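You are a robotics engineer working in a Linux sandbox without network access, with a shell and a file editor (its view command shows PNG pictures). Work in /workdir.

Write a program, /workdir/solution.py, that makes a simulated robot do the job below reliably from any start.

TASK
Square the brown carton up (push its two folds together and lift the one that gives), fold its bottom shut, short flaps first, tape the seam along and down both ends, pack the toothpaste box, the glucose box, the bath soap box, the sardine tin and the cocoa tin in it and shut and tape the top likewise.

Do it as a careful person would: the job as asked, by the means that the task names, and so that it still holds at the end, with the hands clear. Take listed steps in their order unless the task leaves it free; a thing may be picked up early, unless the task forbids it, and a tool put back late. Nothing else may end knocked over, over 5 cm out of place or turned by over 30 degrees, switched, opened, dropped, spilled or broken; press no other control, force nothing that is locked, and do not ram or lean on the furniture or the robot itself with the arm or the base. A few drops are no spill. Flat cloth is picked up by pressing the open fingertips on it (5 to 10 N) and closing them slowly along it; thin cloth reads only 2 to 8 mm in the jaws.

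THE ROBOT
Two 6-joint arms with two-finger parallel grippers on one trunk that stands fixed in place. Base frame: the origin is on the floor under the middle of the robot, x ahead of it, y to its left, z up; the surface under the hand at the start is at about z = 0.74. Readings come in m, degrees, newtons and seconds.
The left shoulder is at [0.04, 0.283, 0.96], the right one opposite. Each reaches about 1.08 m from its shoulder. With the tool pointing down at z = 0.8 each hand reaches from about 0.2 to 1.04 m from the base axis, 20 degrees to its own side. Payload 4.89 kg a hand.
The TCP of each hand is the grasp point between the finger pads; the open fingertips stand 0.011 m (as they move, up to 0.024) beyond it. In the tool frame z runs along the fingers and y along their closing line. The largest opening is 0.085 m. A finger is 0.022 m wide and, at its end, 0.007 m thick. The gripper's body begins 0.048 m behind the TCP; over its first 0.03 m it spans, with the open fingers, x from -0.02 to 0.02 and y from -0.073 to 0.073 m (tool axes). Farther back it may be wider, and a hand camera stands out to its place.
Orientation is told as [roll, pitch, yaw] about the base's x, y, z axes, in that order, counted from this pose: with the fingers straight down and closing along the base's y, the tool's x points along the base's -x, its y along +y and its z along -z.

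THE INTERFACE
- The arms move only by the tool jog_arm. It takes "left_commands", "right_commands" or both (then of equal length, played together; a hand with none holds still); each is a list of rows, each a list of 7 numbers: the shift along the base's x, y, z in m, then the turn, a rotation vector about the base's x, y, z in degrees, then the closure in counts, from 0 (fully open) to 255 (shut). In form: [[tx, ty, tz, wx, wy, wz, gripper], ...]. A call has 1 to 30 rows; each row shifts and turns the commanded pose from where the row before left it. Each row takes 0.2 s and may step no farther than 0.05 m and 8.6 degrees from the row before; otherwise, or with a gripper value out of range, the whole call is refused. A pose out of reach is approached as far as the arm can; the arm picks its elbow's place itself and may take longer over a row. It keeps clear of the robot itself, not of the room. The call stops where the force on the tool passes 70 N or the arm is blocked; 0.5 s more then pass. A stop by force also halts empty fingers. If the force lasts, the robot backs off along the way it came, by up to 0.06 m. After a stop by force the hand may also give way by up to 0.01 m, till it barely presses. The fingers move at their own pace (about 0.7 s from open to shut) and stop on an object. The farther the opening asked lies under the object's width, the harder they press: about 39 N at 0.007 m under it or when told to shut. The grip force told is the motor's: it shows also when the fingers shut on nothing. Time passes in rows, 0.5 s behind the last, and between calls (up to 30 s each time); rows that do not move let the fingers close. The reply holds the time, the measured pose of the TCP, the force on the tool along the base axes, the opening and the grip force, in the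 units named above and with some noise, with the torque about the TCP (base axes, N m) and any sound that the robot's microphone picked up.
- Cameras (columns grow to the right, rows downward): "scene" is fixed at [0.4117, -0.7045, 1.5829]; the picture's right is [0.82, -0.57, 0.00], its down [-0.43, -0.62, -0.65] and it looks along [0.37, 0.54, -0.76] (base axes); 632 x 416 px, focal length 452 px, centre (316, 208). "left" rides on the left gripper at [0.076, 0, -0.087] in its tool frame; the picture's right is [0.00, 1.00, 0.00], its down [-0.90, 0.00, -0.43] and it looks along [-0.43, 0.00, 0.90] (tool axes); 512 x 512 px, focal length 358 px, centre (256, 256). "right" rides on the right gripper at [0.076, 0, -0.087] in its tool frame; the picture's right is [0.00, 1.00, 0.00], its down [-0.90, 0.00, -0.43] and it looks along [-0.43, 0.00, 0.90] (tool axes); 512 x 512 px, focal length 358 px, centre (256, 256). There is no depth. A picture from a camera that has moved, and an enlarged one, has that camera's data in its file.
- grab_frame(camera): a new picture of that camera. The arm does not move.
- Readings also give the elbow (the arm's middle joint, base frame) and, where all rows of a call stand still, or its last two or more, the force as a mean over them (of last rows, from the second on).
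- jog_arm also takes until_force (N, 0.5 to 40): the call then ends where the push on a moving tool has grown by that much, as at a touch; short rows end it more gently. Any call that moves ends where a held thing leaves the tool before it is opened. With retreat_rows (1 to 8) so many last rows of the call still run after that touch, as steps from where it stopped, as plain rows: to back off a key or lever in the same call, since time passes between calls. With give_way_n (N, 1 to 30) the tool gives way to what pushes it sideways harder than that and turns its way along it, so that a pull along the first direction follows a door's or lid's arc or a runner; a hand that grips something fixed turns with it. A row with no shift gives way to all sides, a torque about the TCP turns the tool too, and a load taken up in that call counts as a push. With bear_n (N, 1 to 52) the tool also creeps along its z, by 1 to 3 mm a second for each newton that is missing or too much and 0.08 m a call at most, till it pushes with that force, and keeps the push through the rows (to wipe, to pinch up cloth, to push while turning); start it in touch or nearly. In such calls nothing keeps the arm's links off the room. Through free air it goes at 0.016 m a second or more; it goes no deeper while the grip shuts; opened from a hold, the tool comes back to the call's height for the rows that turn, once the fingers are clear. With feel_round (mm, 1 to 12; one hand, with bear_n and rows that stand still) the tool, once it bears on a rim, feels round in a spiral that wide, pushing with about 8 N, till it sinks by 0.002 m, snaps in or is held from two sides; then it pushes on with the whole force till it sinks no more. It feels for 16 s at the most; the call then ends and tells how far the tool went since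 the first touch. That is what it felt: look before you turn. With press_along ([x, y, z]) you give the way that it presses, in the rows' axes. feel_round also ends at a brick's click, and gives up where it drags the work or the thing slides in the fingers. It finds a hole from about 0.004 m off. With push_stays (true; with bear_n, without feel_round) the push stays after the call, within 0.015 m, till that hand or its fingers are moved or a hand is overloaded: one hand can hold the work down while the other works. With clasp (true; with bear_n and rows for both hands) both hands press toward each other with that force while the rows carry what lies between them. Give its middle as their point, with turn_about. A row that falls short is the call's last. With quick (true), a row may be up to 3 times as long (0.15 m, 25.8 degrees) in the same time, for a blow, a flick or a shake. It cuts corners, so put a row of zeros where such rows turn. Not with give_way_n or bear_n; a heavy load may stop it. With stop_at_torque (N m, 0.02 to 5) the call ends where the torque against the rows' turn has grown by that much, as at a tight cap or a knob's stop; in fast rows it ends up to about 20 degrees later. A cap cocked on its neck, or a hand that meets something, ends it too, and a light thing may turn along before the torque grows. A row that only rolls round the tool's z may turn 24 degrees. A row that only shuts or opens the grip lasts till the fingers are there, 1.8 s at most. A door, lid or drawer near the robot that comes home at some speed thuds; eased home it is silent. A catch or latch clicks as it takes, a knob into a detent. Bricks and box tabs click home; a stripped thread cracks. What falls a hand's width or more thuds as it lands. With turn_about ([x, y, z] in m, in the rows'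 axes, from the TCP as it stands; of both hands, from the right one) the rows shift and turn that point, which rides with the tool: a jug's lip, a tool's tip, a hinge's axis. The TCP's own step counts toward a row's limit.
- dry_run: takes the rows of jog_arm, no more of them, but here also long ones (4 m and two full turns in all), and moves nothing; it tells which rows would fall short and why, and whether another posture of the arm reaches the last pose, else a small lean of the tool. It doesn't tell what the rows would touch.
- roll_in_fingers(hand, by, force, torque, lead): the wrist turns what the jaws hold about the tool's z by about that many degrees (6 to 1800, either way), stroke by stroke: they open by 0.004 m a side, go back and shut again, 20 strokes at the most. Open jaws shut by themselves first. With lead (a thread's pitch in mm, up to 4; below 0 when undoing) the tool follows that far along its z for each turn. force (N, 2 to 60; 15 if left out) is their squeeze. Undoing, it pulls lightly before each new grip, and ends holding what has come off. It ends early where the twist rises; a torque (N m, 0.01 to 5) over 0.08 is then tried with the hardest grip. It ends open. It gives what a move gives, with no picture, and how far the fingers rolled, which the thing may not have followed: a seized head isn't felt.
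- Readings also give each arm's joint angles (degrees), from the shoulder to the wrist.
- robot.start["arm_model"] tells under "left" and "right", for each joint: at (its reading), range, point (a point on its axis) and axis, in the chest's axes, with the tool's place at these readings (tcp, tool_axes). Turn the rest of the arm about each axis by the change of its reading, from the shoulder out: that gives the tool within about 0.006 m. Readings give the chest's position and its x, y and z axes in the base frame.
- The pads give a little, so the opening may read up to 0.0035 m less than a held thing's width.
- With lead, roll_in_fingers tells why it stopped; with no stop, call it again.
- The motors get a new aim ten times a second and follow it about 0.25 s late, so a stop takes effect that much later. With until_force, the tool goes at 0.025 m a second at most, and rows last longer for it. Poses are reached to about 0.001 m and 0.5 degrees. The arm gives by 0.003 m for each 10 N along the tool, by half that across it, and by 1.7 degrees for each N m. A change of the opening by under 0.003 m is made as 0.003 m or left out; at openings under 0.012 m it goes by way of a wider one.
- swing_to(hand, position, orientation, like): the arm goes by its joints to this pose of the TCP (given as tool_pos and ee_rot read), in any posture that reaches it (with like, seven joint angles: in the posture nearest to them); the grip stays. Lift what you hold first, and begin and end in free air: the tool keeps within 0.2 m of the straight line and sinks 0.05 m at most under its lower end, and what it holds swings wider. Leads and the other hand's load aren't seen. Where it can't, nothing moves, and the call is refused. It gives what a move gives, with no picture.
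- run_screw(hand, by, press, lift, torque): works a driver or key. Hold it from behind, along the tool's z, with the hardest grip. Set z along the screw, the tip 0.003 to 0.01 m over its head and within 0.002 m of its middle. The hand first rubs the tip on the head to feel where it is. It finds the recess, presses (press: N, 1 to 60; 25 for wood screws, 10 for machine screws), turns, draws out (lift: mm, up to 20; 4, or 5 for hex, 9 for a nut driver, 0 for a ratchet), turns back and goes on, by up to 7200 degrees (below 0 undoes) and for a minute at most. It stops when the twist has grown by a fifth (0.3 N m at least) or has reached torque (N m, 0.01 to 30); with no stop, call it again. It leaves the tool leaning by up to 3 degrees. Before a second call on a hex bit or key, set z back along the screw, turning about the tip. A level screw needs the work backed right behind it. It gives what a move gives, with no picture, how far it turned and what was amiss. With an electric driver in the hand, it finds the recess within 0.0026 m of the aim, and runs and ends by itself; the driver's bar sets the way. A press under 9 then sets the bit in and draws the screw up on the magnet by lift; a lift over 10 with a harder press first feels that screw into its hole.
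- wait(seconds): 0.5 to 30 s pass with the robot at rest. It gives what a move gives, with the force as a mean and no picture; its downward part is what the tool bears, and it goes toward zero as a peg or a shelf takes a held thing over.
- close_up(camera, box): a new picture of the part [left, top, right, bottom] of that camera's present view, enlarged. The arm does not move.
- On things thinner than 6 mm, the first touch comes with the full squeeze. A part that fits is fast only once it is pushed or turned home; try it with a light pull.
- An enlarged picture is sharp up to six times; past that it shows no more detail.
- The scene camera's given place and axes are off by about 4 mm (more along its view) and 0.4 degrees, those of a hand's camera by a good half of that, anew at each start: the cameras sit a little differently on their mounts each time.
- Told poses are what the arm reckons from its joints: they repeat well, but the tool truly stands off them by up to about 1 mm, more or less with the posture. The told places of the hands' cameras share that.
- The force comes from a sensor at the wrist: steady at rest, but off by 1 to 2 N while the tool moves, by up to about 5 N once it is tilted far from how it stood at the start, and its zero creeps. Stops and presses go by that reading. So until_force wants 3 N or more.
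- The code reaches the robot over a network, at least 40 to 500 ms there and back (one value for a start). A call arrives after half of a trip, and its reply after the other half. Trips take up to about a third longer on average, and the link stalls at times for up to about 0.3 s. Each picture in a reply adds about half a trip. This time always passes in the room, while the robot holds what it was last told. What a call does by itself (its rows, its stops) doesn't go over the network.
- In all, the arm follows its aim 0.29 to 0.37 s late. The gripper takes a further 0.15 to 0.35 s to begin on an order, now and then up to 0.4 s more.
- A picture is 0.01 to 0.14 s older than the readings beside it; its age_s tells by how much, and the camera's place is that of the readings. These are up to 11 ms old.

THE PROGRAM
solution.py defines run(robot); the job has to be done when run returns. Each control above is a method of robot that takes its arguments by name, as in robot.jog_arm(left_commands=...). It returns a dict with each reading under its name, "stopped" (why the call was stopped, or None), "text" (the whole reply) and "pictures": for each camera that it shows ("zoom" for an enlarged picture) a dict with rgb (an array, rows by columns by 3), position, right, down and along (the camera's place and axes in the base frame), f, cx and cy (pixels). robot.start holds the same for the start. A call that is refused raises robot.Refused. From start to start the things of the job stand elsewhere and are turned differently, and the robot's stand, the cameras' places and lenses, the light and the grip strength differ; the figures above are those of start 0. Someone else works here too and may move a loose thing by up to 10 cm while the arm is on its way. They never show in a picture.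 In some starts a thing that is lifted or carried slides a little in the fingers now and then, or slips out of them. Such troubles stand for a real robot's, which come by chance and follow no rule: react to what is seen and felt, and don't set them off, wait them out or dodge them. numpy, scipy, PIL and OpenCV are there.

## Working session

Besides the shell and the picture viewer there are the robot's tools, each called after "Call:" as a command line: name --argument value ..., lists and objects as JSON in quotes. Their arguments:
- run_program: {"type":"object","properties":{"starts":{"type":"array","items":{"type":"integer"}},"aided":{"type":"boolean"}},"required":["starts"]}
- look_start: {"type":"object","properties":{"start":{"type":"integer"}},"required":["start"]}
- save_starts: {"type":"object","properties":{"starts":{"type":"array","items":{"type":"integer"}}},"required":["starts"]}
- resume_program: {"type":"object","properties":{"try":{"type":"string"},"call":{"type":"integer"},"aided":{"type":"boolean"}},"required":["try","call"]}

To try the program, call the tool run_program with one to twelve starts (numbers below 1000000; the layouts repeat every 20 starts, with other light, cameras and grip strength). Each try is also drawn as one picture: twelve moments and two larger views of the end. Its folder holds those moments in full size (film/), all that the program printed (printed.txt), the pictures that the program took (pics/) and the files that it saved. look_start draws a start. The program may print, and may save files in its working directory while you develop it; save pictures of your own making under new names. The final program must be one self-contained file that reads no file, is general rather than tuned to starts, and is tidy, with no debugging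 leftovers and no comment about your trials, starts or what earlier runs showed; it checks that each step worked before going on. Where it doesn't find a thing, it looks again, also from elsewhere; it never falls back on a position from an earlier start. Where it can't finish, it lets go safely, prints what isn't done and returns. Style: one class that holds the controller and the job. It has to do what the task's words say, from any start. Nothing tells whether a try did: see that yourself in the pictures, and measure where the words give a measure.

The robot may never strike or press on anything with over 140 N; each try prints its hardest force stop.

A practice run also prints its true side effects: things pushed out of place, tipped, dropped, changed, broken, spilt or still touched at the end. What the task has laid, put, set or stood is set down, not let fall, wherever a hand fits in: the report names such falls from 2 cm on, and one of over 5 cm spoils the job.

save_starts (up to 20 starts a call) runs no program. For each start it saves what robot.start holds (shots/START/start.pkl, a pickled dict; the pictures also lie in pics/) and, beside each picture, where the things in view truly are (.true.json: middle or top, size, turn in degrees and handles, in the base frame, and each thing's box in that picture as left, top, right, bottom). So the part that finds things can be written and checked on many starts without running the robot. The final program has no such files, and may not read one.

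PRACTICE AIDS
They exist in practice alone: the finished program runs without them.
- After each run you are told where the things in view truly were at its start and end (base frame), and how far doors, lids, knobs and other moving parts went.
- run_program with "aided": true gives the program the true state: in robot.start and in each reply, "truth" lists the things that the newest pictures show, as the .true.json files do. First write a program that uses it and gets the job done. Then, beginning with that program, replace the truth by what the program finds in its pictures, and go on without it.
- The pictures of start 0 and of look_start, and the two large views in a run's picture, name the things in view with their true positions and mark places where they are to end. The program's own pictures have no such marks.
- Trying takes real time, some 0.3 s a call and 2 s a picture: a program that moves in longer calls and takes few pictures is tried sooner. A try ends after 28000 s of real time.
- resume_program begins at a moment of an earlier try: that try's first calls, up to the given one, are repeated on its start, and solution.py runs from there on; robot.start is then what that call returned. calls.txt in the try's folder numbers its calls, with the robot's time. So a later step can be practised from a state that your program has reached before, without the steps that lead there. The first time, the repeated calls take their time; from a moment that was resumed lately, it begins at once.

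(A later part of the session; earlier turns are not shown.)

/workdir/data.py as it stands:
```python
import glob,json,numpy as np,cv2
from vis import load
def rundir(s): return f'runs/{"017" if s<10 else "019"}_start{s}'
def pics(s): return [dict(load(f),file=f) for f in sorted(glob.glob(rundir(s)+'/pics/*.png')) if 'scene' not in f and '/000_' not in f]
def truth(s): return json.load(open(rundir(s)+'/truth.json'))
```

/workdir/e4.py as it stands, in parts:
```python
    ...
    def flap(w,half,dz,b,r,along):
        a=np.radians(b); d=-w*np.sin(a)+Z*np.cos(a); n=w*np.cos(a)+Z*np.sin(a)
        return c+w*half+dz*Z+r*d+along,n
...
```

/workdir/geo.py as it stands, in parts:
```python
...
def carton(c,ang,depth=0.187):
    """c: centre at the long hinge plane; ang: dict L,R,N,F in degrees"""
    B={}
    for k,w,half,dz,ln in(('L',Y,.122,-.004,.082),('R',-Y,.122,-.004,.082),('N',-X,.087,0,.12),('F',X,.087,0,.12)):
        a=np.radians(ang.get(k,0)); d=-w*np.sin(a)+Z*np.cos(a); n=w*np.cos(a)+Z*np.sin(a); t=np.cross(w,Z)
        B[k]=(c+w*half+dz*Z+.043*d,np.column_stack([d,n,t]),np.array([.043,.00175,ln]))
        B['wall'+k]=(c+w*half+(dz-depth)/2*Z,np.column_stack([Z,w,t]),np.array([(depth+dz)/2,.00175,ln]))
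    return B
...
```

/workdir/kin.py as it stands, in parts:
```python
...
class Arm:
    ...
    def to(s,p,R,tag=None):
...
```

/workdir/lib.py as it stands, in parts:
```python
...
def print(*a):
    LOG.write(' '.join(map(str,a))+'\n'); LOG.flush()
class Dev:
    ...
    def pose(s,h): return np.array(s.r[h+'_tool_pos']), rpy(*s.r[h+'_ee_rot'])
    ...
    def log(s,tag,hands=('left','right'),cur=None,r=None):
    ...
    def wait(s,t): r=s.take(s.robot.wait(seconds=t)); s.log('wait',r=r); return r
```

View /workdir/tmp/a.png

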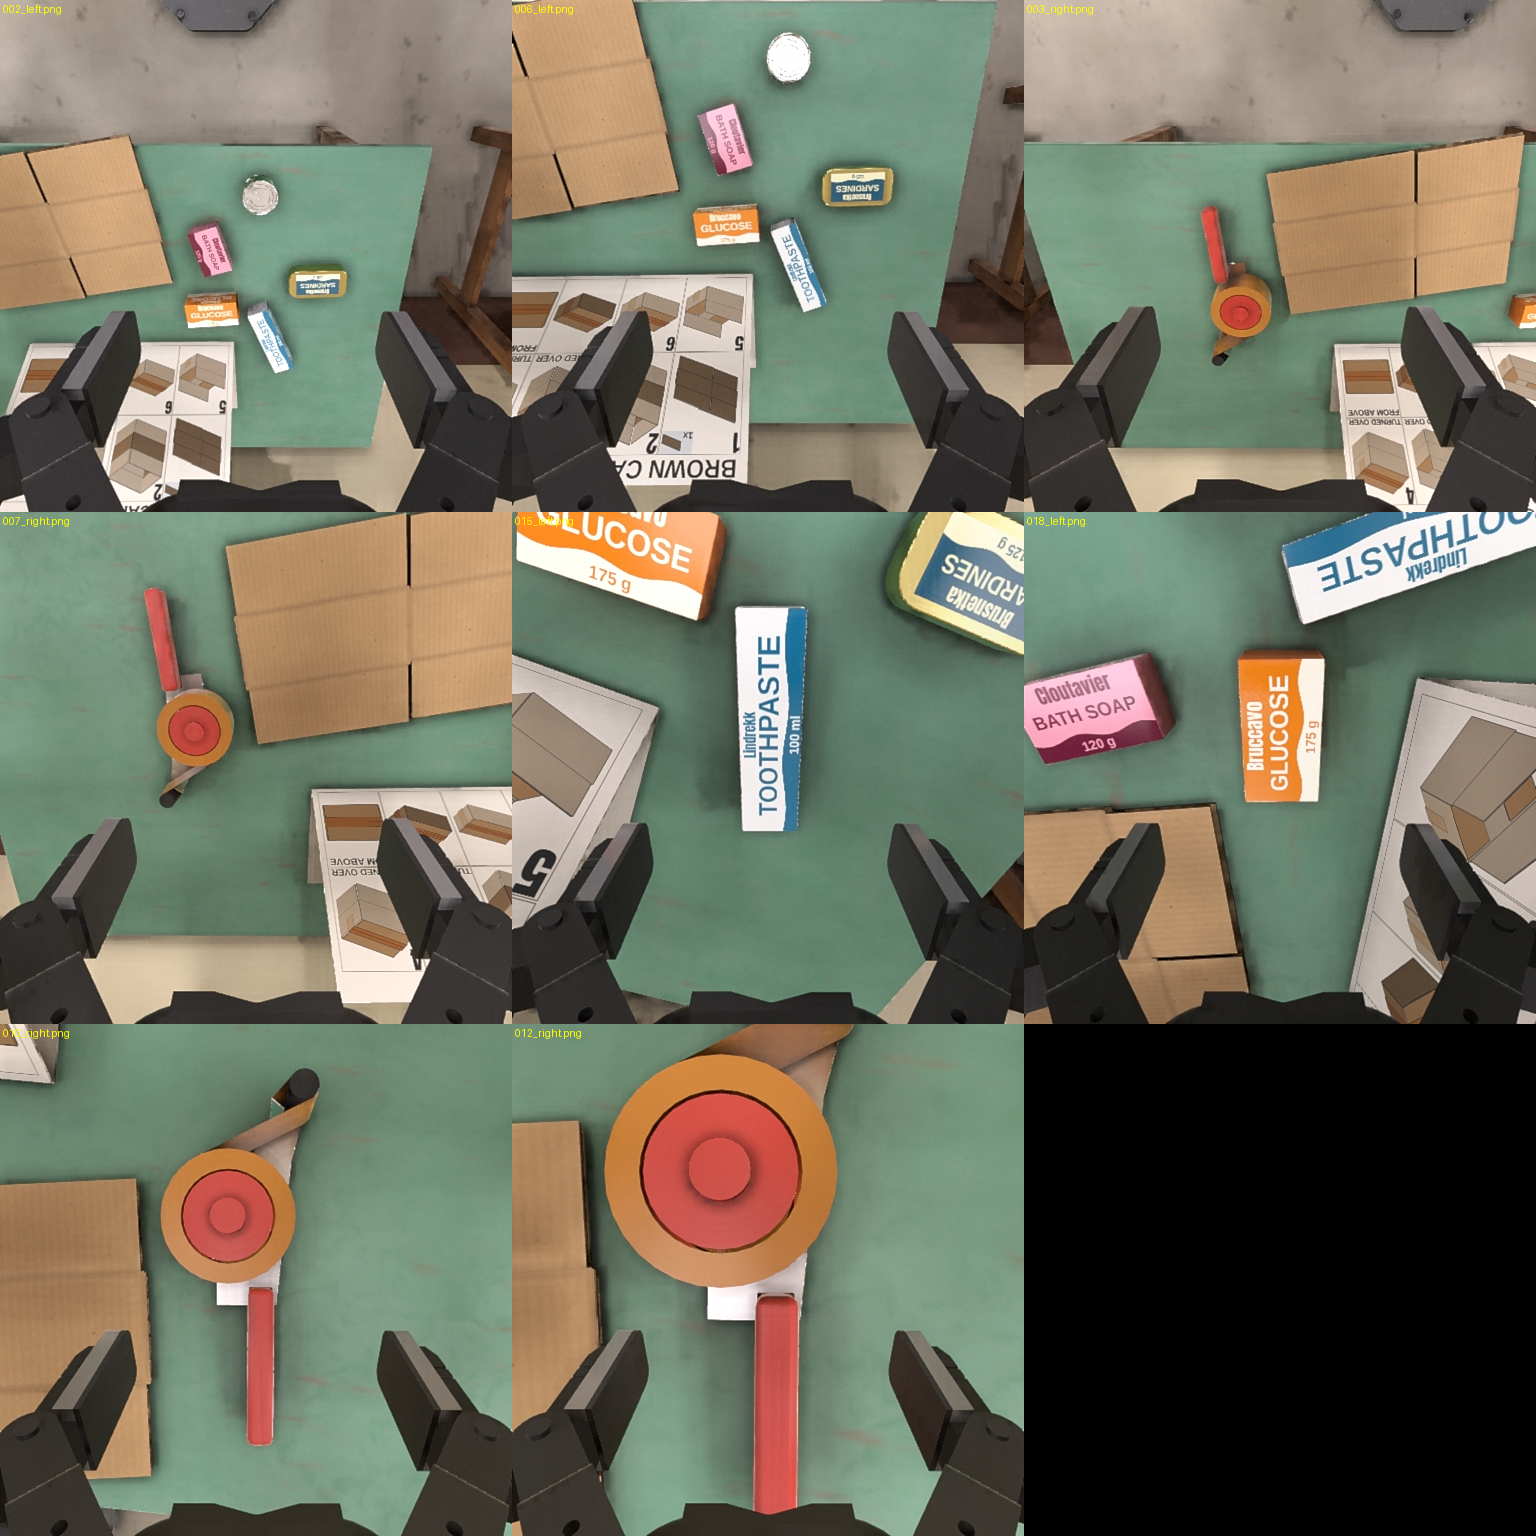

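```bash
cd /workdir; python3 - <<'PY'
from data import *
for s in range(20):
    T=truth(s); t=T['inside']; a=np.radians(t['yaw']+90); u=np.array([np.cos(a),np.sin(a)]); v=np.array([-u[1],u[0]])
    c=np.array(t['top'][:2])+.0445*u-.085*v
    o=f"{s} flat({c[0]:.2f},{c[1]:.2f},{t['yaw']+90:.0f})"
    for k in('red tape gun','carton leaflet','toothpaste box','glucose box','bath soap box','sardine tin','cocoa tin'):
        if k in T: x=T[k]; o+=f" {k.split()[-2][:4] if 'gun' not in k else 'gun'}({x['centre'][0]:.2f},{x['centre'][1]:.2f},{x['yaw']:.0f})"
    print(o)
PY
```

```text
0 flat(0.79,-0.28,-4) toot(0.63,0.27,-163) gluc(0.60,0.15,138) soap(0.76,0.02,104) sard(0.95,0.07,103) coco(0.58,-0.07,-87)
1 flat(0.68,-0.23,-24) toot(0.75,0.08,65) gluc(0.89,0.14,95) soap(0.55,0.21,-96) sard(0.72,0.21,-8) coco(0.59,0.07,-26)
2 flat(0.52,-0.34,-7) gun(0.61,-0.73,11) cart(0.85,-0.40,-89) toot(0.69,0.12,-11) gluc(0.69,-0.09,-41) soap(0.50,-0.07,-82) sard(0.47,0.06,-57) coco(0.58,-0.07,-73)
3 flat(0.65,-0.30,4) gun(0.63,-0.58,23) toot(0.70,0.16,-20) gluc(0.64,-0.02,-37) soap(0.51,-0.02,120) sard(0.53,0.12,-135) coco(0.77,-0.03,43)
4 flat(0.60,-0.19,6) gun(0.60,-0.56,32) toot(0.76,0.18,24) gluc(0.62,0.09,-85) soap(0.47,0.09,-92) sard(0.60,0.21,177) coco(0.47,0.18,74)
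5 flat(0.60,-0.17,-6) toot(0.82,0.09,-117) gluc(0.56,0.18,179) soap(0.69,0.11,135) sard(0.64,0.31,87) coco(0.87,0.22,-102)
6 flat(0.66,-0.10,-28) gun(0.72,-0.53,-2) toot(0.92,0.10,170) gluc(0.82,0.22,-19) soap(0.64,0.20,-3) sard(0.69,0.30,-66) coco(0.52,0.15,-112)
7 flat(0.61,-0.35,0) toot(0.79,0.05,-100) gluc(0.56,-0.03,63) soap(0.79,-0.09,-105) sard(0.67,0.14,118) coco(0.47,0.07,11)
8 flat(0.80,-0.24,13) gun(0.73,-0.55,26) toot(0.89,0.10,68) gluc(0.66,0.17,-101) soap(0.68,0.04,152) sard(0.78,0.22,75) coco(0.79,0.12,-1)
9 flat(0.58,-0.20,9) gun(0.69,-0.53,22) toot(0.53,0.23,-52) gluc(0.73,0.03,16) soap(0.60,0.07,-11) sard(0.86,0.17,-117) coco(0.73,0.29,-174)
10 flat(0.54,-0.24,-4) cart(0.94,-0.24,-87) toot(0.65,0.10,-85) gluc(0.50,0.23,82) soap(0.51,0.05,88) sard(0.74,0.09,102) coco(0.43,0.05,-108)
11 flat(0.71,-0.25,0) cart(1.07,-0.25,-90) toot(0.85,0.16,56) gluc(0.78,0.01,159) soap(0.72,0.20,50) sard(0.58,0.17,-64) coco(0.61,0.01,-102)
12 flat(0.61,-0.26,9) gun(0.71,-0.54,6) cart(0.95,-0.14,-89) toot(0.83,0.15,-158) gluc(0.76,0.04,94) soap(0.63,0.04,17) sard(0.70,0.23,-88) coco(0.53,0.12,-16)
13 flat(0.60,-0.19,-23) gun(0.60,-0.50,0) toot(0.55,0.23,7) gluc(0.70,0.12,-7) soap(0.56,0.13,-106) sard(0.65,0.35,105) coco(0.48,0.03,4)
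14 flat(0.56,-0.25,-13) cart(0.92,-0.24,-81) toot(0.85,0.11,-51) gluc(0.66,0.05,-87) soap(0.57,0.11,87) sard(0.65,0.21,-69) coco(0.45,0.07,60)
15 flat(0.65,-0.37,-17) cart(1.02,-0.35,-90) toot(0.88,-0.06,-133) gluc(0.71,-0.01,178) soap(0.68,0.13,145) sard(0.53,0.03,-101) coco(0.50,-0.09,95)
16 flat(0.51,-0.17,0) gun(0.62,-0.51,-2) cart(0.94,-0.13,-94) toot(0.76,0.18,50) gluc(0.61,0.16,138) soap(0.48,0.36,28) sard(0.62,0.31,-60) coco(0.50,0.13,-100)
17 flat(0.58,-0.17,-1) gun(0.59,-0.55,4) cart(0.94,-0.17,-88) toot(0.76,0.06,-70) gluc(0.58,0.28,-14) soap(0.45,0.21,-70) sard(0.61,0.10,36) coco(0.46,0.09,-26)
18 flat(0.77,-0.29,-12) cart(1.06,-0.28,-88) toot(0.90,0.03,-9) gluc(0.73,-0.04,-177) soap(0.73,0.13,-163) sard(0.58,0.09,-92) coco(0.61,-0.07,124)
19 flat(0.61,-0.24,-11) gun(0.67,-0.57,20) cart(0.90,-0.11,-91) toot(0.74,0.25,-29) gluc(0.71,0.08,-165) soap(0.50,0.13,-65) sard(0.59,0.15,-92) coco(0.44,0.03,-102)
```

```bash
cd /workdir; for r in 004 006 011; do echo "#### $r"; python3 - runs/${r}_start7 <<'PY'
import sys,re
t=open(sys.argv[1]+'/log.txt').read()
t=re.sub(r'\n   truth ',' =>',t); t=re.sub(r' +',' ',t).replace('[ ','[').replace(' ]',']')
t=re.sub(r' ## stops so far[^=\n]*','',t); t=re.sub(r'\[0\.\d+ -?0\.\d+ (\d\.\d+)\] e',r'z\1 e',t)
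print(t[:3300])
PY
done
```

```text
#### 004
[3.3] above | L pz0.8813 err[0.1 -0.6 -0.7] 0.1d F[-0.2, 0.5, 0.1] M[-0.08, -0.03, 0.04] w0.0389 | R pz0.8813 err[-0.3 -1.2 -0.7] 0.1d F[0.9, 0.1, 0.3] M[-0.02, 0.14, -0.01] w0.0379
[4.8] low | L pz0.772 err[0.3 -0.1 0.] 0.2d F[0.2, 0.6, 0.6] M[-0.11, 0.03, -0.01] w0.0389 | R pz0.7714 err[-0.3 -0.6 -0.6] 0.1d F[0.0, 0.2, 0.2] M[-0.03, 0.0, -0.01] w0.0379
[6.3] table L | L pz0.7627 err[0.8 -0.1 10.7] 0.2d F[0.2, 0.3, 1.6] M[-0.01, -0.01, 0.01] w0.0389 STOP stopped in row 1 (left hand): the force on the tool changed by as much as was asked; the c ## stopped in row 1 (left hand): the force on the tool changed by as much as was asked; the commanded pose now lies on the row's line, as far along as the tool got
[7.4] up | L pz0.7637 err[-0.3 -0.1 0.] 0.2d F[-0.2, 0.1, 0.3] M[0.0, -0.04, 0.02] w0.0389
[8.9] table R | R pz0.7631 err[0. -0.6 11.1] 0.1d F[-0.4, 0.4, 2.2] M[0.0, 0.01, 0.0] w0.0379 STOP stopped in row 1 (right hand): the force on the tool changed by as much as was asked; the ## stopped in row 1 (right hand): the force on the tool changed by as much as was asked; the commanded pose now lies on the row's line, as far along as the tool got
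[10.0] up | R pz0.764 err[0.1 0. -0.1] 0.1d F[0.2, 0.3, 0.6] M[-0.03, 0.04, 0.0] w0.0379
[12.1] push | R pz0.764 err[-0.8 -30.3 0.] 0.1d F[0.6, -1.0, -0.5] M[-0.05, 0.09, -0.03] w0.0379 STOP stopped in row 7 (right hand): the force on the tool changed by as much as was asked; the ## stopped in row 7 (right hand): the force on the tool changed by as much as was asked; the commanded pose now lies on the row's line, as far along as the tool got => brown carton:[0.61, -0.255, 0.742] y-90.0 t0 lw=2 bw=178 ltf=0 rbf=-0 lbf=0 red tape gun:[0.624, -0.701, 0.769] y10.0 t0 bbf=0 btf=0 ftf=0
[13.6] press | R pz0.764 err[0.6 -1.7 0.] 0.1d F[0.6, -5.3, -0.3] M[-0.08, 0.1, -0.01] w0.0379
[13.6] | L p[0.6105 -0.1229 0.7635] F[-0.2, 4.7, 0.5] M[0.09, 0.01, -0.09] w0.0389
[14.8] wait | L p[0.6105 -0.1226 0.7635] F[-0.5, 4.7, 0.2] M[0.07, -0.02, -0.08] w0.0389 | R p[0.6092 -0.5543 0.764] F[0.5, -5.2, -0.3] M[-0.07, 0.06, 0.02] w0.0379
[16.5] arc 4 | L pz0.7635 err[0.2 2.7 -0.2] 0.1d F[-0.6, 5.4, 0.1] M[0.08, -0.03, -0.07] w0.0389 | R pz0.7738 err[0.5 -1.4 -0.1] 0.2d F[0.5, -5.6, -0.1] M[-0.11, 0.1, 0.01] w0.0379 => brown carton:[0.61, -0.253, 0.745] y-90.0 t1 lw=2 ltf=0 bw=178 lbf=0 rbf=-0 red tape gun:[0.624, -0.701, 0.769] y10.0 t0 bbf=0 ftf=0 fbf=0
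[18.2] arc 10 | L pz0.7635 err[0. 2.7 -0.2] 0.2d F[-0.5, 6.5, 0.6] M[0.1, 0.01, -0.07] w0.0389 | R pz0.7879 err[0.9 -2.6 -0.6] 0.3d F[0.5, -6.9, -0.6] M[-0.11, 0.09, 0.01] w0.0379 => brown carton:[0.61, -0.252, 0.749] y-90.0 t3 lw=2 ltf=0 lbf=0 bw=178 rbf=-0 red tape gun:[0.624, -0.701, 0.769] y10.0 t0 ftf=0 fbf=0 bbf=0
[20.2] arc 20 | L pz0.7637 err[0.4 5.1 0.] 0.5d F[-0.8, 12.4, 0.9] M[0.19, -0.02, -0.08] w0.0389 | R pz0.8134 err[0.9 -4.8 1.3] 0.7d F[0.5, -13.5, 0.8] M[-0.24, 0.21, 0.07] w0.0379 => brown carton:[0.611, -0.25, 0.756] y-90.0 t7 lw=2 ltf=0 lbf=0 bw=178 rbf=-0 red tape gun:[0.624, -0.701, 0.769] y10.0 t0 ftf=0 fbf=0 bbf=0
[21.9] arc 40 | L pz0.7634 err[1.4 13.5 -0.3] 1.7d F[-1.0, 37.4, 4.4] M[0.59, -0.09, -0.23] w0.0389 | R pz0.8642 err[1.7 -15.5 5.9] 2.2d F[0.5, -44.2, 10.7] M[-0.65, 0.29, 0.13] w0.0379 => brown carton:[0.612, -0.238, 0.771] y-90.0 t14 lw=2 
#### 006
[53.5] back |R z0.9194 e[0 0 1] 0d F[3.1,0.5,3.6]=> bbf=0 bw=87 ton:[0.616, -0.314, 0.742] y-90.0 t0 lbf=-0 lw=93 rbf=-0 rw=93
[55.2] back |R z0.9221 e[0 0 0] 0d F[2.3,0.5,3.6]=> bbf=0 bw=94 ton:[0.616, -0.314, 0.742] y-90.0 t0 lbf=-0 lw=86 rbf=-0 rw=86
[56.9] back |R z0.919 e[0 0 0] 0d F[2.9,0.0,4.0]=> bbf=0 bw=94 ton:[0.616, -0.314, 0.742] y-90.0 t0 lbf=-0 lw=86 rbf=-0 rw=86
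[58.5] back |R z0.9139 e[-1 0 0] 0d F[3.0,0.3,3.5]=> bbf=0 bw=94 ton:[0.616, -0.314, 0.742] y-90.0 t0 lbf=-0 lw=86 rbf=-0 rw=86
[60.5] back |R z0.9136 e[0 0 0] 0d F[3.0,0.3,3.4]=> bbf=0 bw=94 ton:[0.616, -0.314, 0.742] y-90.0 t0 lbf=-0 lw=86 rbf=-0 rw=86
[66.4] wait |L [0.6108 -0.0571 0.865] F[-0.6,-0.4,-0.7] |R [0.6086 -0.5689 0.9138] F[2.9,0.5,3.7]=> bbf=0 bw=94 ton:[0.616, -0.314, 0.742] y-90.0 t0 lbf=-0 lw=86 rbf=-0 rw=86
[68.8] off |R z0.9439 e[-1 0 0] 0d F[0.4,0.6,0.1]
[71.9] near |L z0.8304 e[0 0 1] 0d F[-1.2,0.8,-0.8] |R z0.8291 e[-1 0 0] 0d F[-0.4,-0.5,0.6]
[73.6] gap 0.13 |L z0.8302 e[0 0 1] 0d F[-1.2,1.2,-1.1] |R z0.8298 e[-1 0 0] 0d F[-0.8,-0.7,0.3]=> bbf=0 bw=94 ton:[0.616, -0.314, 0.742] y-90.0 t0 fbf=0 lbf=-0 lw=86 rbf=-0 rw=86
[74.6] gap 0.124 |L z0.8306 e[0 0 1] 0d F[-1.7,2.6,-0.8] |R z0.83 e[-1 0 0] 0d F[-0.9,-1.9,0.7]=> bbf=0 bw=92 ton:[0.616, -0.318, 0.742] y-90.0 t0 fbf=0 lbf=-0 lw=88 rbf=-0 rw=88
[75.7] gap 0.121 |L z0.83 e[0 2 0] 0d F[-1.2,9.2,-0.5] |R z0.8301 e[-1 -2 1] 1d F[-1.0,-8.8,0.1]=> bbf=0 bw=90 ton:[0.616, -0.32, 0.742] y-90.0 t0 fbf=0 lbf=-0 lw=90 rbf=-0 rw=90
[76.7] gap 0.119 |L z0.83 e[1 4 0] 1d F[-1.3,13.3,-0.6] |R z0.8299 e[-1 -4 0] 1d F[-1.1,-13.0,0.2]=> bbf=0 bw=90 ton:[0.616, -0.32, 0.742] y-90.0 t0 fbf=0 lbf=-0 lw=90 rbf=-0 rw=90
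[78.9] lift |L z0.9123 e[1 4 0] 0d F[-1.4,13.3,-2.6] |R z0.9127 e[-1 -4 0] 1d F[-1.2,-13.4,-0.5]=> bbf=0 bw=90 ton:[0.617, -0.32, 0.824] y-90.0 t0 fbf=0 lbf=-0 lw=90 rbf=-0 rw=90
[82.8] turn |L z0.9131 e[2 4 0] 0d F[-1.5,11.3,-0.5] |R z0.9133 e[0 -4 0] 0d F[-0.1,-11.9,-1.3]=> bbf=0 bw=90 ton:[0.531, -0.32, 0.909] y-90.0 t90 fbf=0 lbf=-0 lw=90 rbf=-0 rw=90
[84.0] down |L z0.8823 e[2 4 0] 0d F[-0.5,13.1,-0.3] |R z0.8819 e[0 -4 0] 0d F[0.7,-13.5,-1.5]=> bbf=0 bw=90 ton:[0.531, -0.32, 0.878] y-91.0 t90 fbf=0 lbf=-0 lw=90 rbf=-0 rw=90
[85.2] down |L z0.8804 e[2 4 8] 0d F[-0.7,2.3,-0.3] |R z0.8811 e[0 -5 9] 0d F[0.7,-2.8,-2.2] STOP stopped in row 1 (right hand): the force on the tool changed=> bbf=0 bw=89 ton:[0.531, -0.32, 0.877] y-90.0 t90 fbf=0 lbf=-0 lw=91 rbf=-0 rw=91
[0.616 -0.3201 0.8773]
[86.7] open |L z0.8804 e[1 0 0] 0d F[-1.0,-0.5,0.1] |R z0.8806 e[0 1 0] 0d F[0.4,-0.3,-1.2]=> bbf=0 bw=90 ton:[0.531, -0.32, 0.876] y-90.0 t90 fbf=0 lbf=-0 lw=90 rbf=-0 rw=90
[87.8] open |L z0.8807 e[-1 -1 0] 0d F[-0.8,-0.5,0.1] |R z0.8804 e[0 0 0] 0d F[0.6,-0.3,-1.4]=> bbf=0 bw=90 ton:[0.531, -0.32, 0.876] y-90.0 t90 lbf=-0 lw=90 rbf=-0 rw=90 => bbf=0 bw=90 ton:[0.531, -0.32, 0.876] y-90.0 t90 lbf=-0 ltf=-0 lw=90 gun:[0.624, -0.701, 0.769] y10.0 t0 rbf=-0 rtf=-0 rw=90
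right wall [0.532, -0.44, 0.876] [0.0, 0.0, 1.0] [0.618, -0.442, 0.876]
left wall [0.704, -0.2, 0.876] [0.0, 0.0, 1.0] [0.619, -0.198, 0.876]
right bottom flap [0.617, -0.442, 0.923] [-1.0, 0.0, 0.0] [0.617, -0.442, 0.966]
left bottom flap [0.619, -0.198, 0.923] [1.0, 0.0, 0.0] [0.619, -0.198, 0.966]
right top flap [0.617, -0.442, 0.83] [1.0, 0.0, 0.0
#### 011
[91.6] up |L z0.982 e[1 1 0] 0d F[-0.4,0.1,-0.8] |R z0.9825 e[0 1 0] 0d F[-0.9,-0.9,-1.3]
[95.1] short |L z0.9459 e[1 1 3] 0d F[-1.2,3.1,4.9] |R z0.9448 e[0 1 2] 0d F[-0.2,-0.9,3.4] => ton:[0.532, -0.321, 0.876] y-90.0 t90 fbf=0 lbf=93 lw=90 rbf=94
[99.8] round |R z0.9918 e[-1 0 0] 0d F[0.9,-0.3,-0.2] => ton:[0.531, -0.321, 0.876] y-90.0 t90 fbf=0 lbf=94 lw=90 rbf=49
[101.5] hold |R z0.9384 e[0 0 0] 0d F[0.8,-1.0,2.7] => ton:[0.531, -0.321, 0.876] y-90.0 t90 fbf=0 lbf=94 lw=90 rbf=90
[103.8] round |L z0.9955 e[1 1 0] 0d F[-1.2,0.3,-0.5]
[103.8] |R [0.5843 -0.3198 0.9393] F[1.0,1.6,3.8] => ton:[0.532, -0.32, 0.876] y-90.0 t90 fbf=0 lbf=89 lw=90 rbf=89
[105.6] pinch |L z0.9952 e[0 1 0] 0d F[-1.9,0.4,-0.6] => bbf=-0 ton:[0.532, -0.32, 0.876] y-90.0 t90 fbf=0 lbf=89 lw=90 rbf=89
[108.7] F56 |L z0.9663 e[0 1 1] 0d F[-1.1,2.1,2.0]
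[108.7] |R [0.5842 -0.3197 0.9392] F[0.1,0.3,4.0] => bbf=55 ton:[0.532, -0.32, 0.876] y-90.0 t90 fbf=0 lbf=89 lw=90 rbf=89
[110.2] lift |R z0.9682 e[-1 0 0] 0d F[0.5,0.1,-0.5]
[110.2] |L [0.6485 -0.2065 0.9662] F[-2.2,1.0,1.9] => bbf=55 ton:[0.531, -0.32, 0.876] y-90.0 t90 fbf=0 lbf=88 lw=90 rbf=87
[111.9] F63 |L z0.978 e[1 0 0] 0d F[-1.7,-0.4,1.0] => bbf=42 ton:[0.532, -0.319, 0.877] y-90.0 t90 fbf=0 lbf=87 lw=90 rbf=86
[116.8] round |R z0.9956 e[0 0 1] 0d F[-1.1,-1.0,-1.6] => bbf=42 ton:[0.532, -0.319, 0.877] y-90.0 t90 fbf=0 lbf=87 lw=90 rbf=86
[118.4] pinch |R z0.9955 e[0 0 0] 0d F[-0.3,-0.7,-1.7] => bbf=42 ton:[0.531, -0.319, 0.876] y-90.0 t90 fbf=-0 lbf=87 lw=90 rbf=86
[121.6] N63 |R z0.959 e[0 0 1] 1d F[0.5,-2.9,2.9]
[121.6] |L [0.6601 -0.2065 0.9783] F[-3.4,0.3,-0.4] => bbf=42 ton:[0.532, -0.319, 0.876] y-90.0 t90 fbf=62 lbf=88 lw=90 rbf=88
[124.0] N68 |R z0.981 e[0 0 0] 0d F[0.4,0.0,-1.5]
[124.0] |L [0.6602 -0.2065 0.9783] F[-2.0,0.1,-0.5] => bbf=41 ton:[0.531, -0.318, 0.876] y-90.0 t90 fbf=38 lbf=87 lw=90 rbf=86
[125.7] open |L z0.9827 e[1 1 1] 0d F[-1.8,0.4,-1.3] |R z0.9811 e[0 0 1] 0d F[-0.2,-1.4,-1.2] => bbf=27 ton:[0.531, -0.319, 0.876] y-90.0 t90 fbf=28 lbf=85 lw=90 rbf=85
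[128.7] back |L z1.0438 e[1 0 0] 0d F[0.4,0.1,-1.1] |R z1.0501 e[0 0 0] 0d F[0.2,0.5,-0.3] => bbf=27 ton:[0.532, -0.321, 0.876] y-89.0 t90 fbf=28 lbf=85 lw=90 rbf=85
[130.0] over |L z1.0289 e[1 0 0] 0d F[-0.1,0.2,-0.5] => bbf=27 ton:[0.532, -0.321, 0.876] y-89.0 t90 fbf=28 lbf=85 lw=90 rbf=85
[131.9] down 0.05 |L z0.9996 e[1 0 6] 0d F[0.5,-0.6,8.6] => bbf=42 ton:[0.532, -0.319, 0.878] y-89.0 t90 fbf=41 lbf=87 lw=90 rbf=86
[133.4] down 0.025 |L z0.9739 e[2 0 5] 0d F[2.6,-0.9,8.3] => bbf=46 ton:[0.517, -0.32, 0.876] y-88.0 t90 fbf=60 lbf=88 lw=90 rbf=88
[134.9] down 0 |L z0.9523 e[3 0 9] 1d F[2.0,-0.8,14.4] => bbf=62 ton:[0.511, -0.32, 0.875] y-88.0 t89 fbf=75 lbf=89 lw=90 rbf=89
[135.9] down -0.005 |L z0.9463 e[2 0 8] 1d F[1.6,-0.9,13.4] => bbf=69 ton:[0.511, -0.32, 0.875] y-88.0 t89 fbf=79 lbf=89 lw=90 rbf=89
[138.4] off |R z1.0002 e[-1 0 0] 0d F[0.8,0.7,0.5]
[138.4] |L [0.6204 -0.2112 0.9458] F[2.1,-0.8,12.1] => bbf=70 btf=-2 bw=90 ton:[0.511, -0.32, 0.875] y-88.0 t89 fbf=79 ftf=13 lbf=89 ltf=-0 lw=90 gun:[0.624, -0.701, 0.769] y10.0 t0 rbf=89 rtf=-0 rw=90
```

```bash
mkdir -p /workdir/src && cd /workdir && cat > src/a_head.py <<'EOF'
"""Square up a flat carton, tape its bottom, pack five goods in it and tape its top.

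The carton's own axes are u (across the seam, away from the robot) and v (along the seam, to the left).
A place is (x, y, yaw) on the table. A tool pose is (position, rotation, opening).
"""
import cv2
import numpy as np
from scipy.spatial import cKDTree
from scipy.spatial.transform import Rotation

X, Y, Z = np.eye(3)
TABLE = 0.74

# Robot
SIDE = {"left": 1, "right": -1}
ARM_BASE = {"left": np.array([0.06, 0.42]), "right": np.array([0.06, -0.42])}
LOWEST_HEADING = {"left": -205.0, "right": -205.0}
OPEN, SHUT = 0.085, 0.0
TRAVEL_HEIGHT = 1.08
STIFFNESS = 3000.0

# Carton: half sizes between the middles of the walls, and heights over the table
HALF_U, HALF_V, CARD = 0.087, 0.122, 0.0035
FLAT_U, FLAT_V = 0.136, 0.205
FLAP = 0.086
HINGE = {"bottom": 0.187, "top": 0.105}
MIDDLE = {"lying": 0.089, "bottom": 0.136, "top": 0.054}
FLOOR = 0.007
WORK_YAW = 20.0

# Goods in packing order: size, and the middle of the underside in the carton (u, v, height over the floor)
GOODS = {
    "sardine tin": ((0.104, 0.056, 0.027), (0.021, 0.046, 0.0)),
    "glucose box": ((0.095, 0.050, 0.040), (0.021, -0.027, 0.0)),
    "cocoa tin": ((0.054, 0.054, 0.044), (0.0, -0.086, 0.0)),
    "bath soap box": ((0.085, 0.052, 0.033), (0.021, 0.046, 0.027)),
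    "toothpaste box": ((0.150, 0.040, 0.034), (0.0, -0.027, 0.040)),
}
ROUND = "cocoa tin"
HAND_U = 0.021

# Tape gun lying on its side: x runs from the handle to the roller, z up from the table
GUN_GRIP = np.array([-0.042, -0.0145, 0.028])
GUN_ROLLER = np.array([0.1415, -0.048, 0.029])
GUN_HUB = np.array([0.0365, 0.011, 0.053])
ROLLER_RADIUS, ROLL_RADIUS, HUB_RADIUS, HANDLE_WIDTH = 0.012, 0.054, 0.037, 0.022
TAPE_DOWN = 0.058


def turn(axis, degrees):
    return Rotation.from_rotvec(np.asarray(axis, float) * degrees, degrees=True).as_matrix()


def down(heading):
    """Tool rotation with the fingers straight down; at heading 0 the camera is on the robot's side."""
    return turn(Z, heading) @ np.diag([-1.0, 1.0, -1.0])


def wrap(degrees, period=360.0):
    return (degrees + period / 2) % period - period / 2


def lean_and_heading(rotation, hand):
    """Splits a tool rotation into a level rotation vector and a heading that the wrist can turn to."""
    axis = np.cross(-Z, rotation[:, 2])
    sine = np.linalg.norm(axis)
    lean = axis / max(sine, 1e-9) * np.degrees(np.arctan2(sine, -rotation[2, 2]))
    upright = turn(lean, -1.0) @ rotation
    heading = np.degrees(np.arctan2(-upright[1, 0], -upright[0, 0]))
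    return np.array([lean[0], lean[1], (heading - LOWEST_HEADING[hand]) % 360 + LOWEST_HEADING[hand]])


def tip_length(opening):
    """How far the fingertips stand beyond the TCP."""
    return 0.011 + 0.0498 * (np.sqrt(1 - ((opening / 2 - 0.0045) / 0.0572) ** 2) - 0.747)


def touching(rotation, opening, point, normal, finger=0, gap=0.002):
    """The pose with one fingertip (1 or -1) or both (0) just off a surface at that point."""
    edges = (finger * opening / 2, finger * (opening / 2 + 0.007)) if finger else (-opening / 2, opening / 2)
    corners = np.array([[x, y, tip_length(opening)] for x in (-0.011, 0.011) for y in edges]) @ rotation.T
    middle = corners.mean(0)
    return point - middle + normal * (gap - ((corners - middle) @ normal).min()), rotation, opening


def shifted(pose, shift, opening=None):
    return pose[0] + shift, pose[1], pose[2] if opening is None else opening


def backed(pose, distance, opening=None):
    return shifted(pose, -distance * pose[1][:, 2], opening)


def on_table(place, points):
    """Base coordinates of points given in the axes of a thing at that place."""
    return np.asarray(points, float) @ turn(Z, place[2]).T + [place[0], place[1], TABLE]


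def rectangle(half_u, half_v, spacing=0.008):
    u = np.linspace(-half_u, half_u, int(2 * half_u / spacing) + 2)
    v = np.linspace(-half_v, half_v, int(2 * half_v / spacing) + 2)
    return np.array([(a, b, 0.0) for a in u for b in v if abs(a) == half_u or abs(b) == half_v])


def circle(centre, radius, count=24):
    angles = np.linspace(0, 2 * np.pi, count, endpoint=False)
    return np.asarray(centre, float) + radius * np.column_stack([np.cos(angles), np.sin(angles), 0 * angles])


def footprint(name):
    """Points round a good or the tape gun, in its own axes."""
    if name == "tape gun":
        return np.vstack([circle(GUN_HUB, ROLL_RADIUS), circle(GUN_ROLLER, ROLLER_RADIUS, 8),
                          rectangle(0.07, 0.011) + [-0.085, -0.0145, 0], rectangle(0.03, 0.02) + [0.1, -0.03, 0]])
    length, width, _ = GOODS[name][0]
    return circle((0, 0, 0), width / 2) if name == ROUND else rectangle(length / 2, width / 2)


def room(points, place, half_u, half_v, middle_u=0.0):
    """Least distance from the points to a rectangle at that place; below 0 if one lies in it."""
    if not len(points):
        return 1.0
    cosine, sine = np.cos(np.radians(place[2])), np.sin(np.radians(place[2]))
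    x, y = points[:, 0] - place[0], points[:, 1] - place[1]
    u, v = np.abs(cosine * x + sine * y - middle_u) - half_u, np.abs(cosine * y - sine * x) - half_v
    return (np.hypot(np.maximum(u, 0), np.maximum(v, 0)) + np.minimum(np.maximum(u, v), 0)).min()


def reach(hand, point):
    return np.linalg.norm(np.asarray(point)[:2] - ARM_BASE[hand])


def apart(first, second, period=180.0):
    """How far two places differ, with a turn counted at 0.1 m from the middle."""
    return np.hypot(*(first[:2] - second[:2])) + 0.1 * abs(np.radians(wrap(first[2] - second[2], period)))


EOF
cat > src/c_motion.py <<'EOF'
class CartonPacker:
    """The controller and the job. A step that cannot go on raises RuntimeError."""

    def __init__(self, robot):
        self.robot = robot
        self.reading = dict(robot.start)
        self.aim = {hand: (*self.measured(hand), OPEN) for hand in SIDE}
        self.places = {}
        self.packed = []
        self.carton = None
        self.hinge = None
        self.work_place = None
        self.near_edge = self.left_edge = None
        self.fixed = np.zeros((0, 2))
        self.gun_home = None
        self.gun_in_hand = None

    # ---------------------------------------------------------------- arms

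    def measured(self, hand):
        rotation = Rotation.from_euler("xyz", self.reading[hand + "_ee_rot"], degrees=True).as_matrix()
        return np.array(self.reading[hand + "_tool_pos"]), rotation @ down(0)

    def force(self, hand):
        return np.array(self.reading[hand + "_wrist_force"])

    def width(self, hand):
        return self.reading[hand + "_grip_width"]

    def rows(self, ways, step, sweep):
        """Rows for jog_arm that take the hands through their poses together."""
        rows = {hand: [] for hand in ways}
        last = {hand: self.aim[hand] for hand in ways}
        for goals in zip(*ways.values()):
            legs = {hand: (last[hand][0], lean_and_heading(last[hand][1], hand), goal[0], lean_and_heading(goal[1], hand))
                    for hand, goal in zip(ways, goals)}
            count = max(max(np.linalg.norm(end - start) / step,
                            (np.hypot(*(turned - turning)[:2]) + abs(turned[2] - turning[2])) / sweep)
                        for start, turning, end, turned in legs.values())
            count = max(1, int(np.ceil(count - 1e-6)))
            for hand, goal in zip(ways, goals):
                start, turning, end, turned = legs[hand]
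                closure = int(np.interp(goal[2], [0, 0.02, 0.038, OPEN], [255, 200, 140, 0]))
                rotation = last[hand][1]
                for angles in np.linspace(turning, turned, count + 1)[1:]:
                    following = turn([angles[0], angles[1], 0], 1.0) @ down(angles[2])
                    twist = Rotation.from_matrix(following @ rotation.T).as_rotvec(degrees=True)
                    rows[hand].append([*map(float, (end - start) / count), *map(float, twist), closure])
                    rotation = following
                last[hand] = goal
        return rows

    def move(self, ways, step=0.045, sweep=8.4, guard=None):
        """Takes each hand through its list of poses. With a guard (N), tells whether it ended at a touch."""
        rows = self.rows(ways, step, sweep)
        options = {"until_force": guard} if guard else {}
        for first in range(0, len(next(iter(rows.values()))), 30):
            part = {hand + "_commands": rows[hand][first:first + 30] for hand in rows}
            reply = self.robot.jog_arm(**part, **options)
            self.reading.update(reply)
            short = "out of reach" in reply["text"]
            if reply["stopped"] or short:
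                openings = {hand: ways[hand][-1][2] if hand in ways else self.aim[hand][2] for hand in SIDE}
                for hand in SIDE if reply["stopped"] else ways:
                    self.aim[hand] = (*self.measured(hand), openings[hand])
                if guard and not short and "as much as was asked" in reply["stopped"]:
                    return True
                raise RuntimeError(reply["stopped"] or "a pose is out of reach")
        self.aim.update({hand: ways[hand][-1] for hand in ways})
        return False

    def fly(self, ways, **pace):
        """A move that ends in free air, where the aims are set right by the readings."""
        self.move(ways, **pace)
        for hand in ways:
            self.aim[hand] = (*self.measured(hand), self.aim[hand][2])

    def travel(self, goals, height=TRAVEL_HEIGHT):
        """Up to that height, across and down to a pose in free air."""
        ways = {}
        for hand, goal in goals.items():
            start = self.aim[hand]
            ways[hand] = [shifted(start, Z * max(0.0, height - start[0][2])),
                          shifted(goal, Z * max(0.0, height - goal[0][2])), goal]
        self.fly(ways)

    def set_opening(self, hand, opening):
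        self.move({hand: [shifted(self.aim[hand], 0, opening)]})

    def press(self, directions, force, farthest, rest=None):
        """Steps the hands along their directions till each pushes with that force; gives the ways gone."""
        rest = rest or {hand: self.force(hand) for hand in directions}
        gone = dict.fromkeys(directions, 0.0)
        while max(gone.values()) < farthest:
            missing = {hand: force - (rest[hand] - self.force(hand)) @ way for hand, way in directions.items()}
            if max(missing.values()) < 0.15 * force:
                return gone
            steps = {hand: float(np.clip(missing[hand] / STIFFNESS, 0.0, 0.004)) for hand in directions}
            self.move({hand: [shifted(self.aim[hand], steps[hand] * way)] for hand, way in directions.items()})
            gone = {hand: gone[hand] + steps[hand] for hand in gone}
        raise RuntimeError("nothing is where a hand should press")

    def park(self, *hands):
        self.travel({hand: (np.array([0.45, 0.35 if hand == "left" else -0.62, TRAVEL_HEIGHT]), down(0), OPEN)
                     for hand in hands})

    def picture(self, camera):
        reply = self.robot.grab_frame(camera=camera)
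        self.reading.update(reply)
        return reply["pictures"][camera]

EOF
cat > src/e_carton.py <<'EOF'
    # ---------------------------------------------------------------- squaring and turning the carton

    def axes(self):
        return turn(Z, self.carton[2])

    def at(self, u, v, height):
        return on_table(self.carton, [u, v, height])

    def side_rotation(self, hand, lean, pitch=0.0):
        """The tool at an end of the carton, closing along u and leaning outward, its camera outside."""
        side = SIDE[hand]
        return self.axes() @ turn(Y, pitch) @ turn(X, -side * lean) @ down(-90 * side)

    def slide_flat(self, goal):
        """Draws the flat carton to a place with a fingertip of each hand on it."""
        def tips(place, height):
            return {hand: touching(turn(Z, place[2] - 25 * side) @ turn(Y, -22) @ down(0), SHUT,
                                   on_table(place, [0, 0.13 * side, height]), Z, gap=0) for hand, side in SIDE.items()}

        start = self.carton.copy()
        self.travel(tips(start, 0.05), height=0.9)
        self.move({hand: [pose] for hand, pose in tips(start, 0.017).items()}, step=0.02)
        gone = self.press({hand: -Z for hand in SIDE}, 6.0, 0.02)
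        count = int(apart(start, goal) / 0.015) + 2
        path = [tips(place, 0.017) for place in np.linspace(start, goal, count)[1:]]
        self.move({hand: [shifted(poses[hand], -gone[hand] * Z) for poses in path] for hand in SIDE})
        self.fly({hand: [pose] for hand, pose in tips(goal, 0.06).items()})
        self.carton = np.array(goal, float)

    def square_up(self):
        """Pushes the two folds together, lifts the right one and carries it over, so that the walls stay up."""
        opening, radius = 0.038, 0.17
        u, v = self.axes().T[:2]
        upright = {hand: self.side_rotation(hand, 0) for hand in SIDE}
        beside = {hand: (self.at(0, side * (FLAT_V + 0.019), 0.0245), upright[hand], opening) for hand, side in SIDE.items()}
        self.travel({hand: shifted(pose, 0.05 * Z) for hand, pose in beside.items()}, height=0.9)
        if self.move({hand: [pose] for hand, pose in beside.items()}, guard=6):
            raise RuntimeError("a hand met something beside the folds")
        if not self.move({"right": [shifted(beside["right"], 0.04 * v)]}, step=0.005, guard=6):
            raise RuntimeError("the folds are not between the hands")
        touch = self.aim["right"]
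        self.move({"right": [shifted(touch, 0.006 * v), shifted(touch, 0.006 * v + 0.015 * Z)]})
        for squeeze in (0.012, 0.017):
            self.move({"right": [shifted(touch, squeeze * v + 0.015 * Z)]})

        corner = np.array([-0.011, 0, 0.023])
        left_fold = self.aim["left"][0] + upright["left"] @ corner
        right_fold = touch[0] + upright["right"] @ corner

        def left_pose(angle):
            lean = np.interp(angle, [50, 110], [0, 35])
            rotation = self.side_rotation("left", lean)
            point = left_fold - np.interp(angle, [20, 90], [0, 0.085]) * v + 0.022 * np.sin(np.radians(lean)) * Z
            return point - rotation @ corner, rotation, opening

        def right_pose(angle):
            rotation = self.side_rotation("right", -np.interp(angle, [65, 110], [0, 45]))
            along = np.interp(angle, [10, 14, 18, 26], [0.012, 0.0085, 0.005, 0]) - np.interp(angle, [20, 90], [0, 0.085])
            point = (right_fold + (along + radius * (1 - np.cos(np.radians(angle)))) * v
                     + (radius * np.sin(np.radians(angle)) - 0.014) * Z)
            return point - rotation @ (corner - (0.007 + min(0.010, 0.0003 * angle)) * Z), rotation, opening

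        for angles in ((10, 14), (18, 22, 26, 30), (35, 40, 50, 60, 70, 80, 90, 100, 110)):
            self.move({"left": [left_pose(a) for a in angles], "right": [right_pose(a) for a in angles]})
        off = self.aim["left"]
        self.fly({"left": [shifted(off, 0.03 * (v + Z)), shifted(off, 0.12 * v + 0.12 * Z)]})
        self.move({"right": [right_pose(a) for a in (115, 120)]})
        rest = self.force("right")
        for angle in range(123, 150, 3):
            self.move({"right": [right_pose(angle)]})
            if np.linalg.norm(self.force("right") - rest) > 7:
                break
        self.reading.update(self.robot.wait(seconds=3))
        self.move({"right": [right_pose(a) for a in range(angle - 5, 75, -8)]})
        self.fly({"right": [shifted(self.aim["right"], -0.05 * v + 0.03 * Z)]})
        self.carton[:2] += (FLAT_V - HALF_V - 0.085) * v[:2]

    def tip_over(self, stance, next_stance, goal):
        """Clasps the carton by its end walls, tips it a quarter turn away from the robot and sets it down."""
        def clasp(place, height, pitch, half_gap):
            self.carton = np.array(place, float)
            poses = {}
            for hand, side in SIDE.items():
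                rotation = self.side_rotation(hand, 30, pitch)
                poses[hand] = self.at(0, side * half_gap, height) - rotation @ [-0.011, 0, 0.011], rotation, OPEN
            return poses

        def follow(*states, **pace):
            path = [clasp(*state) for state in states]
            self.move({hand: [poses[hand] for poses in path] for hand in SIDE}, **pace)

        start, low, landing = self.carton.copy(), MIDDLE[stance], MIDDLE[next_stance]
        high = 0.115 if next_stance == "top" else 0.17
        near = clasp(start, low, -45, 0.15)
        self.fly({hand: [shifted(pose, 0.05 * Z + 0.02 * SIDE[hand] * self.axes()[:, 1]), pose] for hand, pose in near.items()})
        rest = {hand: self.force(hand) for hand in SIDE}
        follow((start, low, -45, 0.132), step=0.02)
        for half_gap in np.arange(0.121, 0.110, -0.002):
            follow((start, low, -45, half_gap), step=0.006)
            squeeze = sum(side * (self.force(hand) - rest[hand]) @ self.axes()[:, 1] for hand, side in SIDE.items()) / 2
            if squeeze > 11:
                break
        else:
            follow((start, low, -45, 0.15))
            raise RuntimeError("the carton is not between the hands")
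        count = int(apart(start, goal) / 0.025) + 2
        follow((start, high, -45, half_gap), *[(place, high, -45, half_gap) for place in np.linspace(start, goal, count)[1:]],
               *[(goal, high, pitch, half_gap) for pitch in np.linspace(-39, 45, 15)],
               (goal, landing + 0.006, 45, half_gap), step=0.025)
        follow((goal, landing, 45, half_gap), step=0.003)
        follow((goal, landing, 45, 0.132), step=0.006)
        follow((goal, landing + 0.02, 45, 0.15), (goal, landing + 0.07, 25, 0.18))

    # ---------------------------------------------------------------- folding the flaps

    def on_flap(self, outward, angle, radius, along):
        """A point on the flap whose wall faces outward (carton axes), and the normal there."""
        outward = np.asarray(outward, float)
        short = abs(outward[1]) > 0
        sine, cosine = np.sin(np.radians(angle)), np.cos(np.radians(angle))
        point = (outward * (HALF_V if short else HALF_U) + (self.hinge - 0.004 * short) * Z
                 + radius * (cosine * Z - sine * outward) + along * (X if short else Y))
        return on_table(self.carton, point), self.axes() @ (cosine * outward + sine * Z)

    def short_flap_pose(self, hand, angle, gap=0.002):
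        return touching(self.side_rotation(hand, 42), 0.05, *self.on_flap(SIDE[hand] * Y, angle, 0.044, 0), gap=gap)

    def holder_pose(self, angle):
        """The right hand spread along the seam: one finger on the right flap, the other over the left flap."""
        return touching(self.axes() @ turn(Y, 12) @ down(0), OPEN, *self.on_flap(-Y, angle, 0.076, -0.036), finger=-1)

    def pinch_pose(self, hand, angle, opening):
        """The left hand at the left end of the far flap, or the right hand at the right end of the near one."""
        side = SIDE[hand]
        return self.on_flap(side * X, angle, 0.068, side * 0.113)[0], self.side_rotation(hand, 58, -side * angle), opening

    def straddle_pose(self, angle, gap=0.002):
        """The left hand at the left end of the seam, with a fingertip for each long flap."""
        point, normal = self.on_flap(X, angle, 0.066, 0.1)
        if angle < 70:
            return touching(self.side_rotation("left", 42), 0.044, point, normal, finger=1, gap=gap)
        across = HALF_U - 0.066 * np.sin(np.radians(angle))
        return touching(self.side_rotation("left", 42), 2 * across - 0.007, point - across * self.axes()[:, 0], Z, gap=gap)

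    def pinch_flap(self, hand):
        self.set_opening(hand, SHUT)
        if not 0.0015 < self.width(hand) < 0.008:
            raise RuntimeError("a long flap is not in the fingers")

    def fold_flaps(self):
        """Folds the short flaps, then the long ones, and leaves the left hand holding them down."""
        v = self.axes()[:, 1]
        self.fly({hand: [self.short_flap_pose(hand, 0, 0.03)] for hand in SIDE})
        self.move({hand: [self.short_flap_pose(hand, a) for a in (0, 10, 20, 32, 45, 58, 71, 84, 97)] for hand in SIDE})
        self.move({"right": [self.short_flap_pose("right", 75), self.short_flap_pose("right", 50),
                             shifted(self.short_flap_pose("right", 50), 0.08 * Z - 0.02 * v),
                             shifted(self.holder_pose(50), 0.07 * Z), self.holder_pose(45)]})
        self.move({"right": [self.holder_pose(a) for a in (56, 68, 79, 90)]})

        ready = self.pinch_pose("left", 0, 0.04)
        self.move({"left": [shifted(self.aim["left"], 0.06 * v + 0.04 * Z), backed(ready, 0.06), ready]})
        self.pinch_flap("left")
        self.move({"left": [self.pinch_pose("left", a, SHUT) for a in range(0, 57, 7)]})
        self.move({"right": [shifted(self.holder_pose(90), 0.03 * Z)]}, step=0.015)
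        self.move({"left": [self.pinch_pose("left", a, SHUT) for a in (61, 55, 48, 42, 36)]})

        ready = self.pinch_pose("right", 0, 0.04)
        self.move({"right": [shifted(self.holder_pose(90), 0.125 * Z), shifted(backed(ready, 0.08), 0.02 * Z), ready]})
        self.pinch_flap("right")
        self.move({"right": [self.pinch_pose("right", a, SHUT) for a in np.linspace(0, 68, 11)]})

        loose, ready = self.pinch_pose("left", 34, 0.03), self.straddle_pose(22, 0.008)
        self.move({"left": [loose]})
        self.move({"left": [backed(loose, 0.06), shifted(ready, 0.07 * v), ready]})
        self.move({"left": [self.straddle_pose(a) for a in (30, 40, 50, 60, 68)]})
        loose = self.pinch_pose("right", 64, 0.02)
        self.move({"right": [loose]})
        self.fly({"right": [backed(loose, 0.06), shifted(backed(loose, 0.1), 0.06 * Z)]})
        self.move({"left": [self.straddle_pose(a) for a in (76, 83, 90)]})
        self.move({"left": [self.straddle_pose(90, -0.007)]}, step=0.004)

EOF
```

```text
(no output)
```

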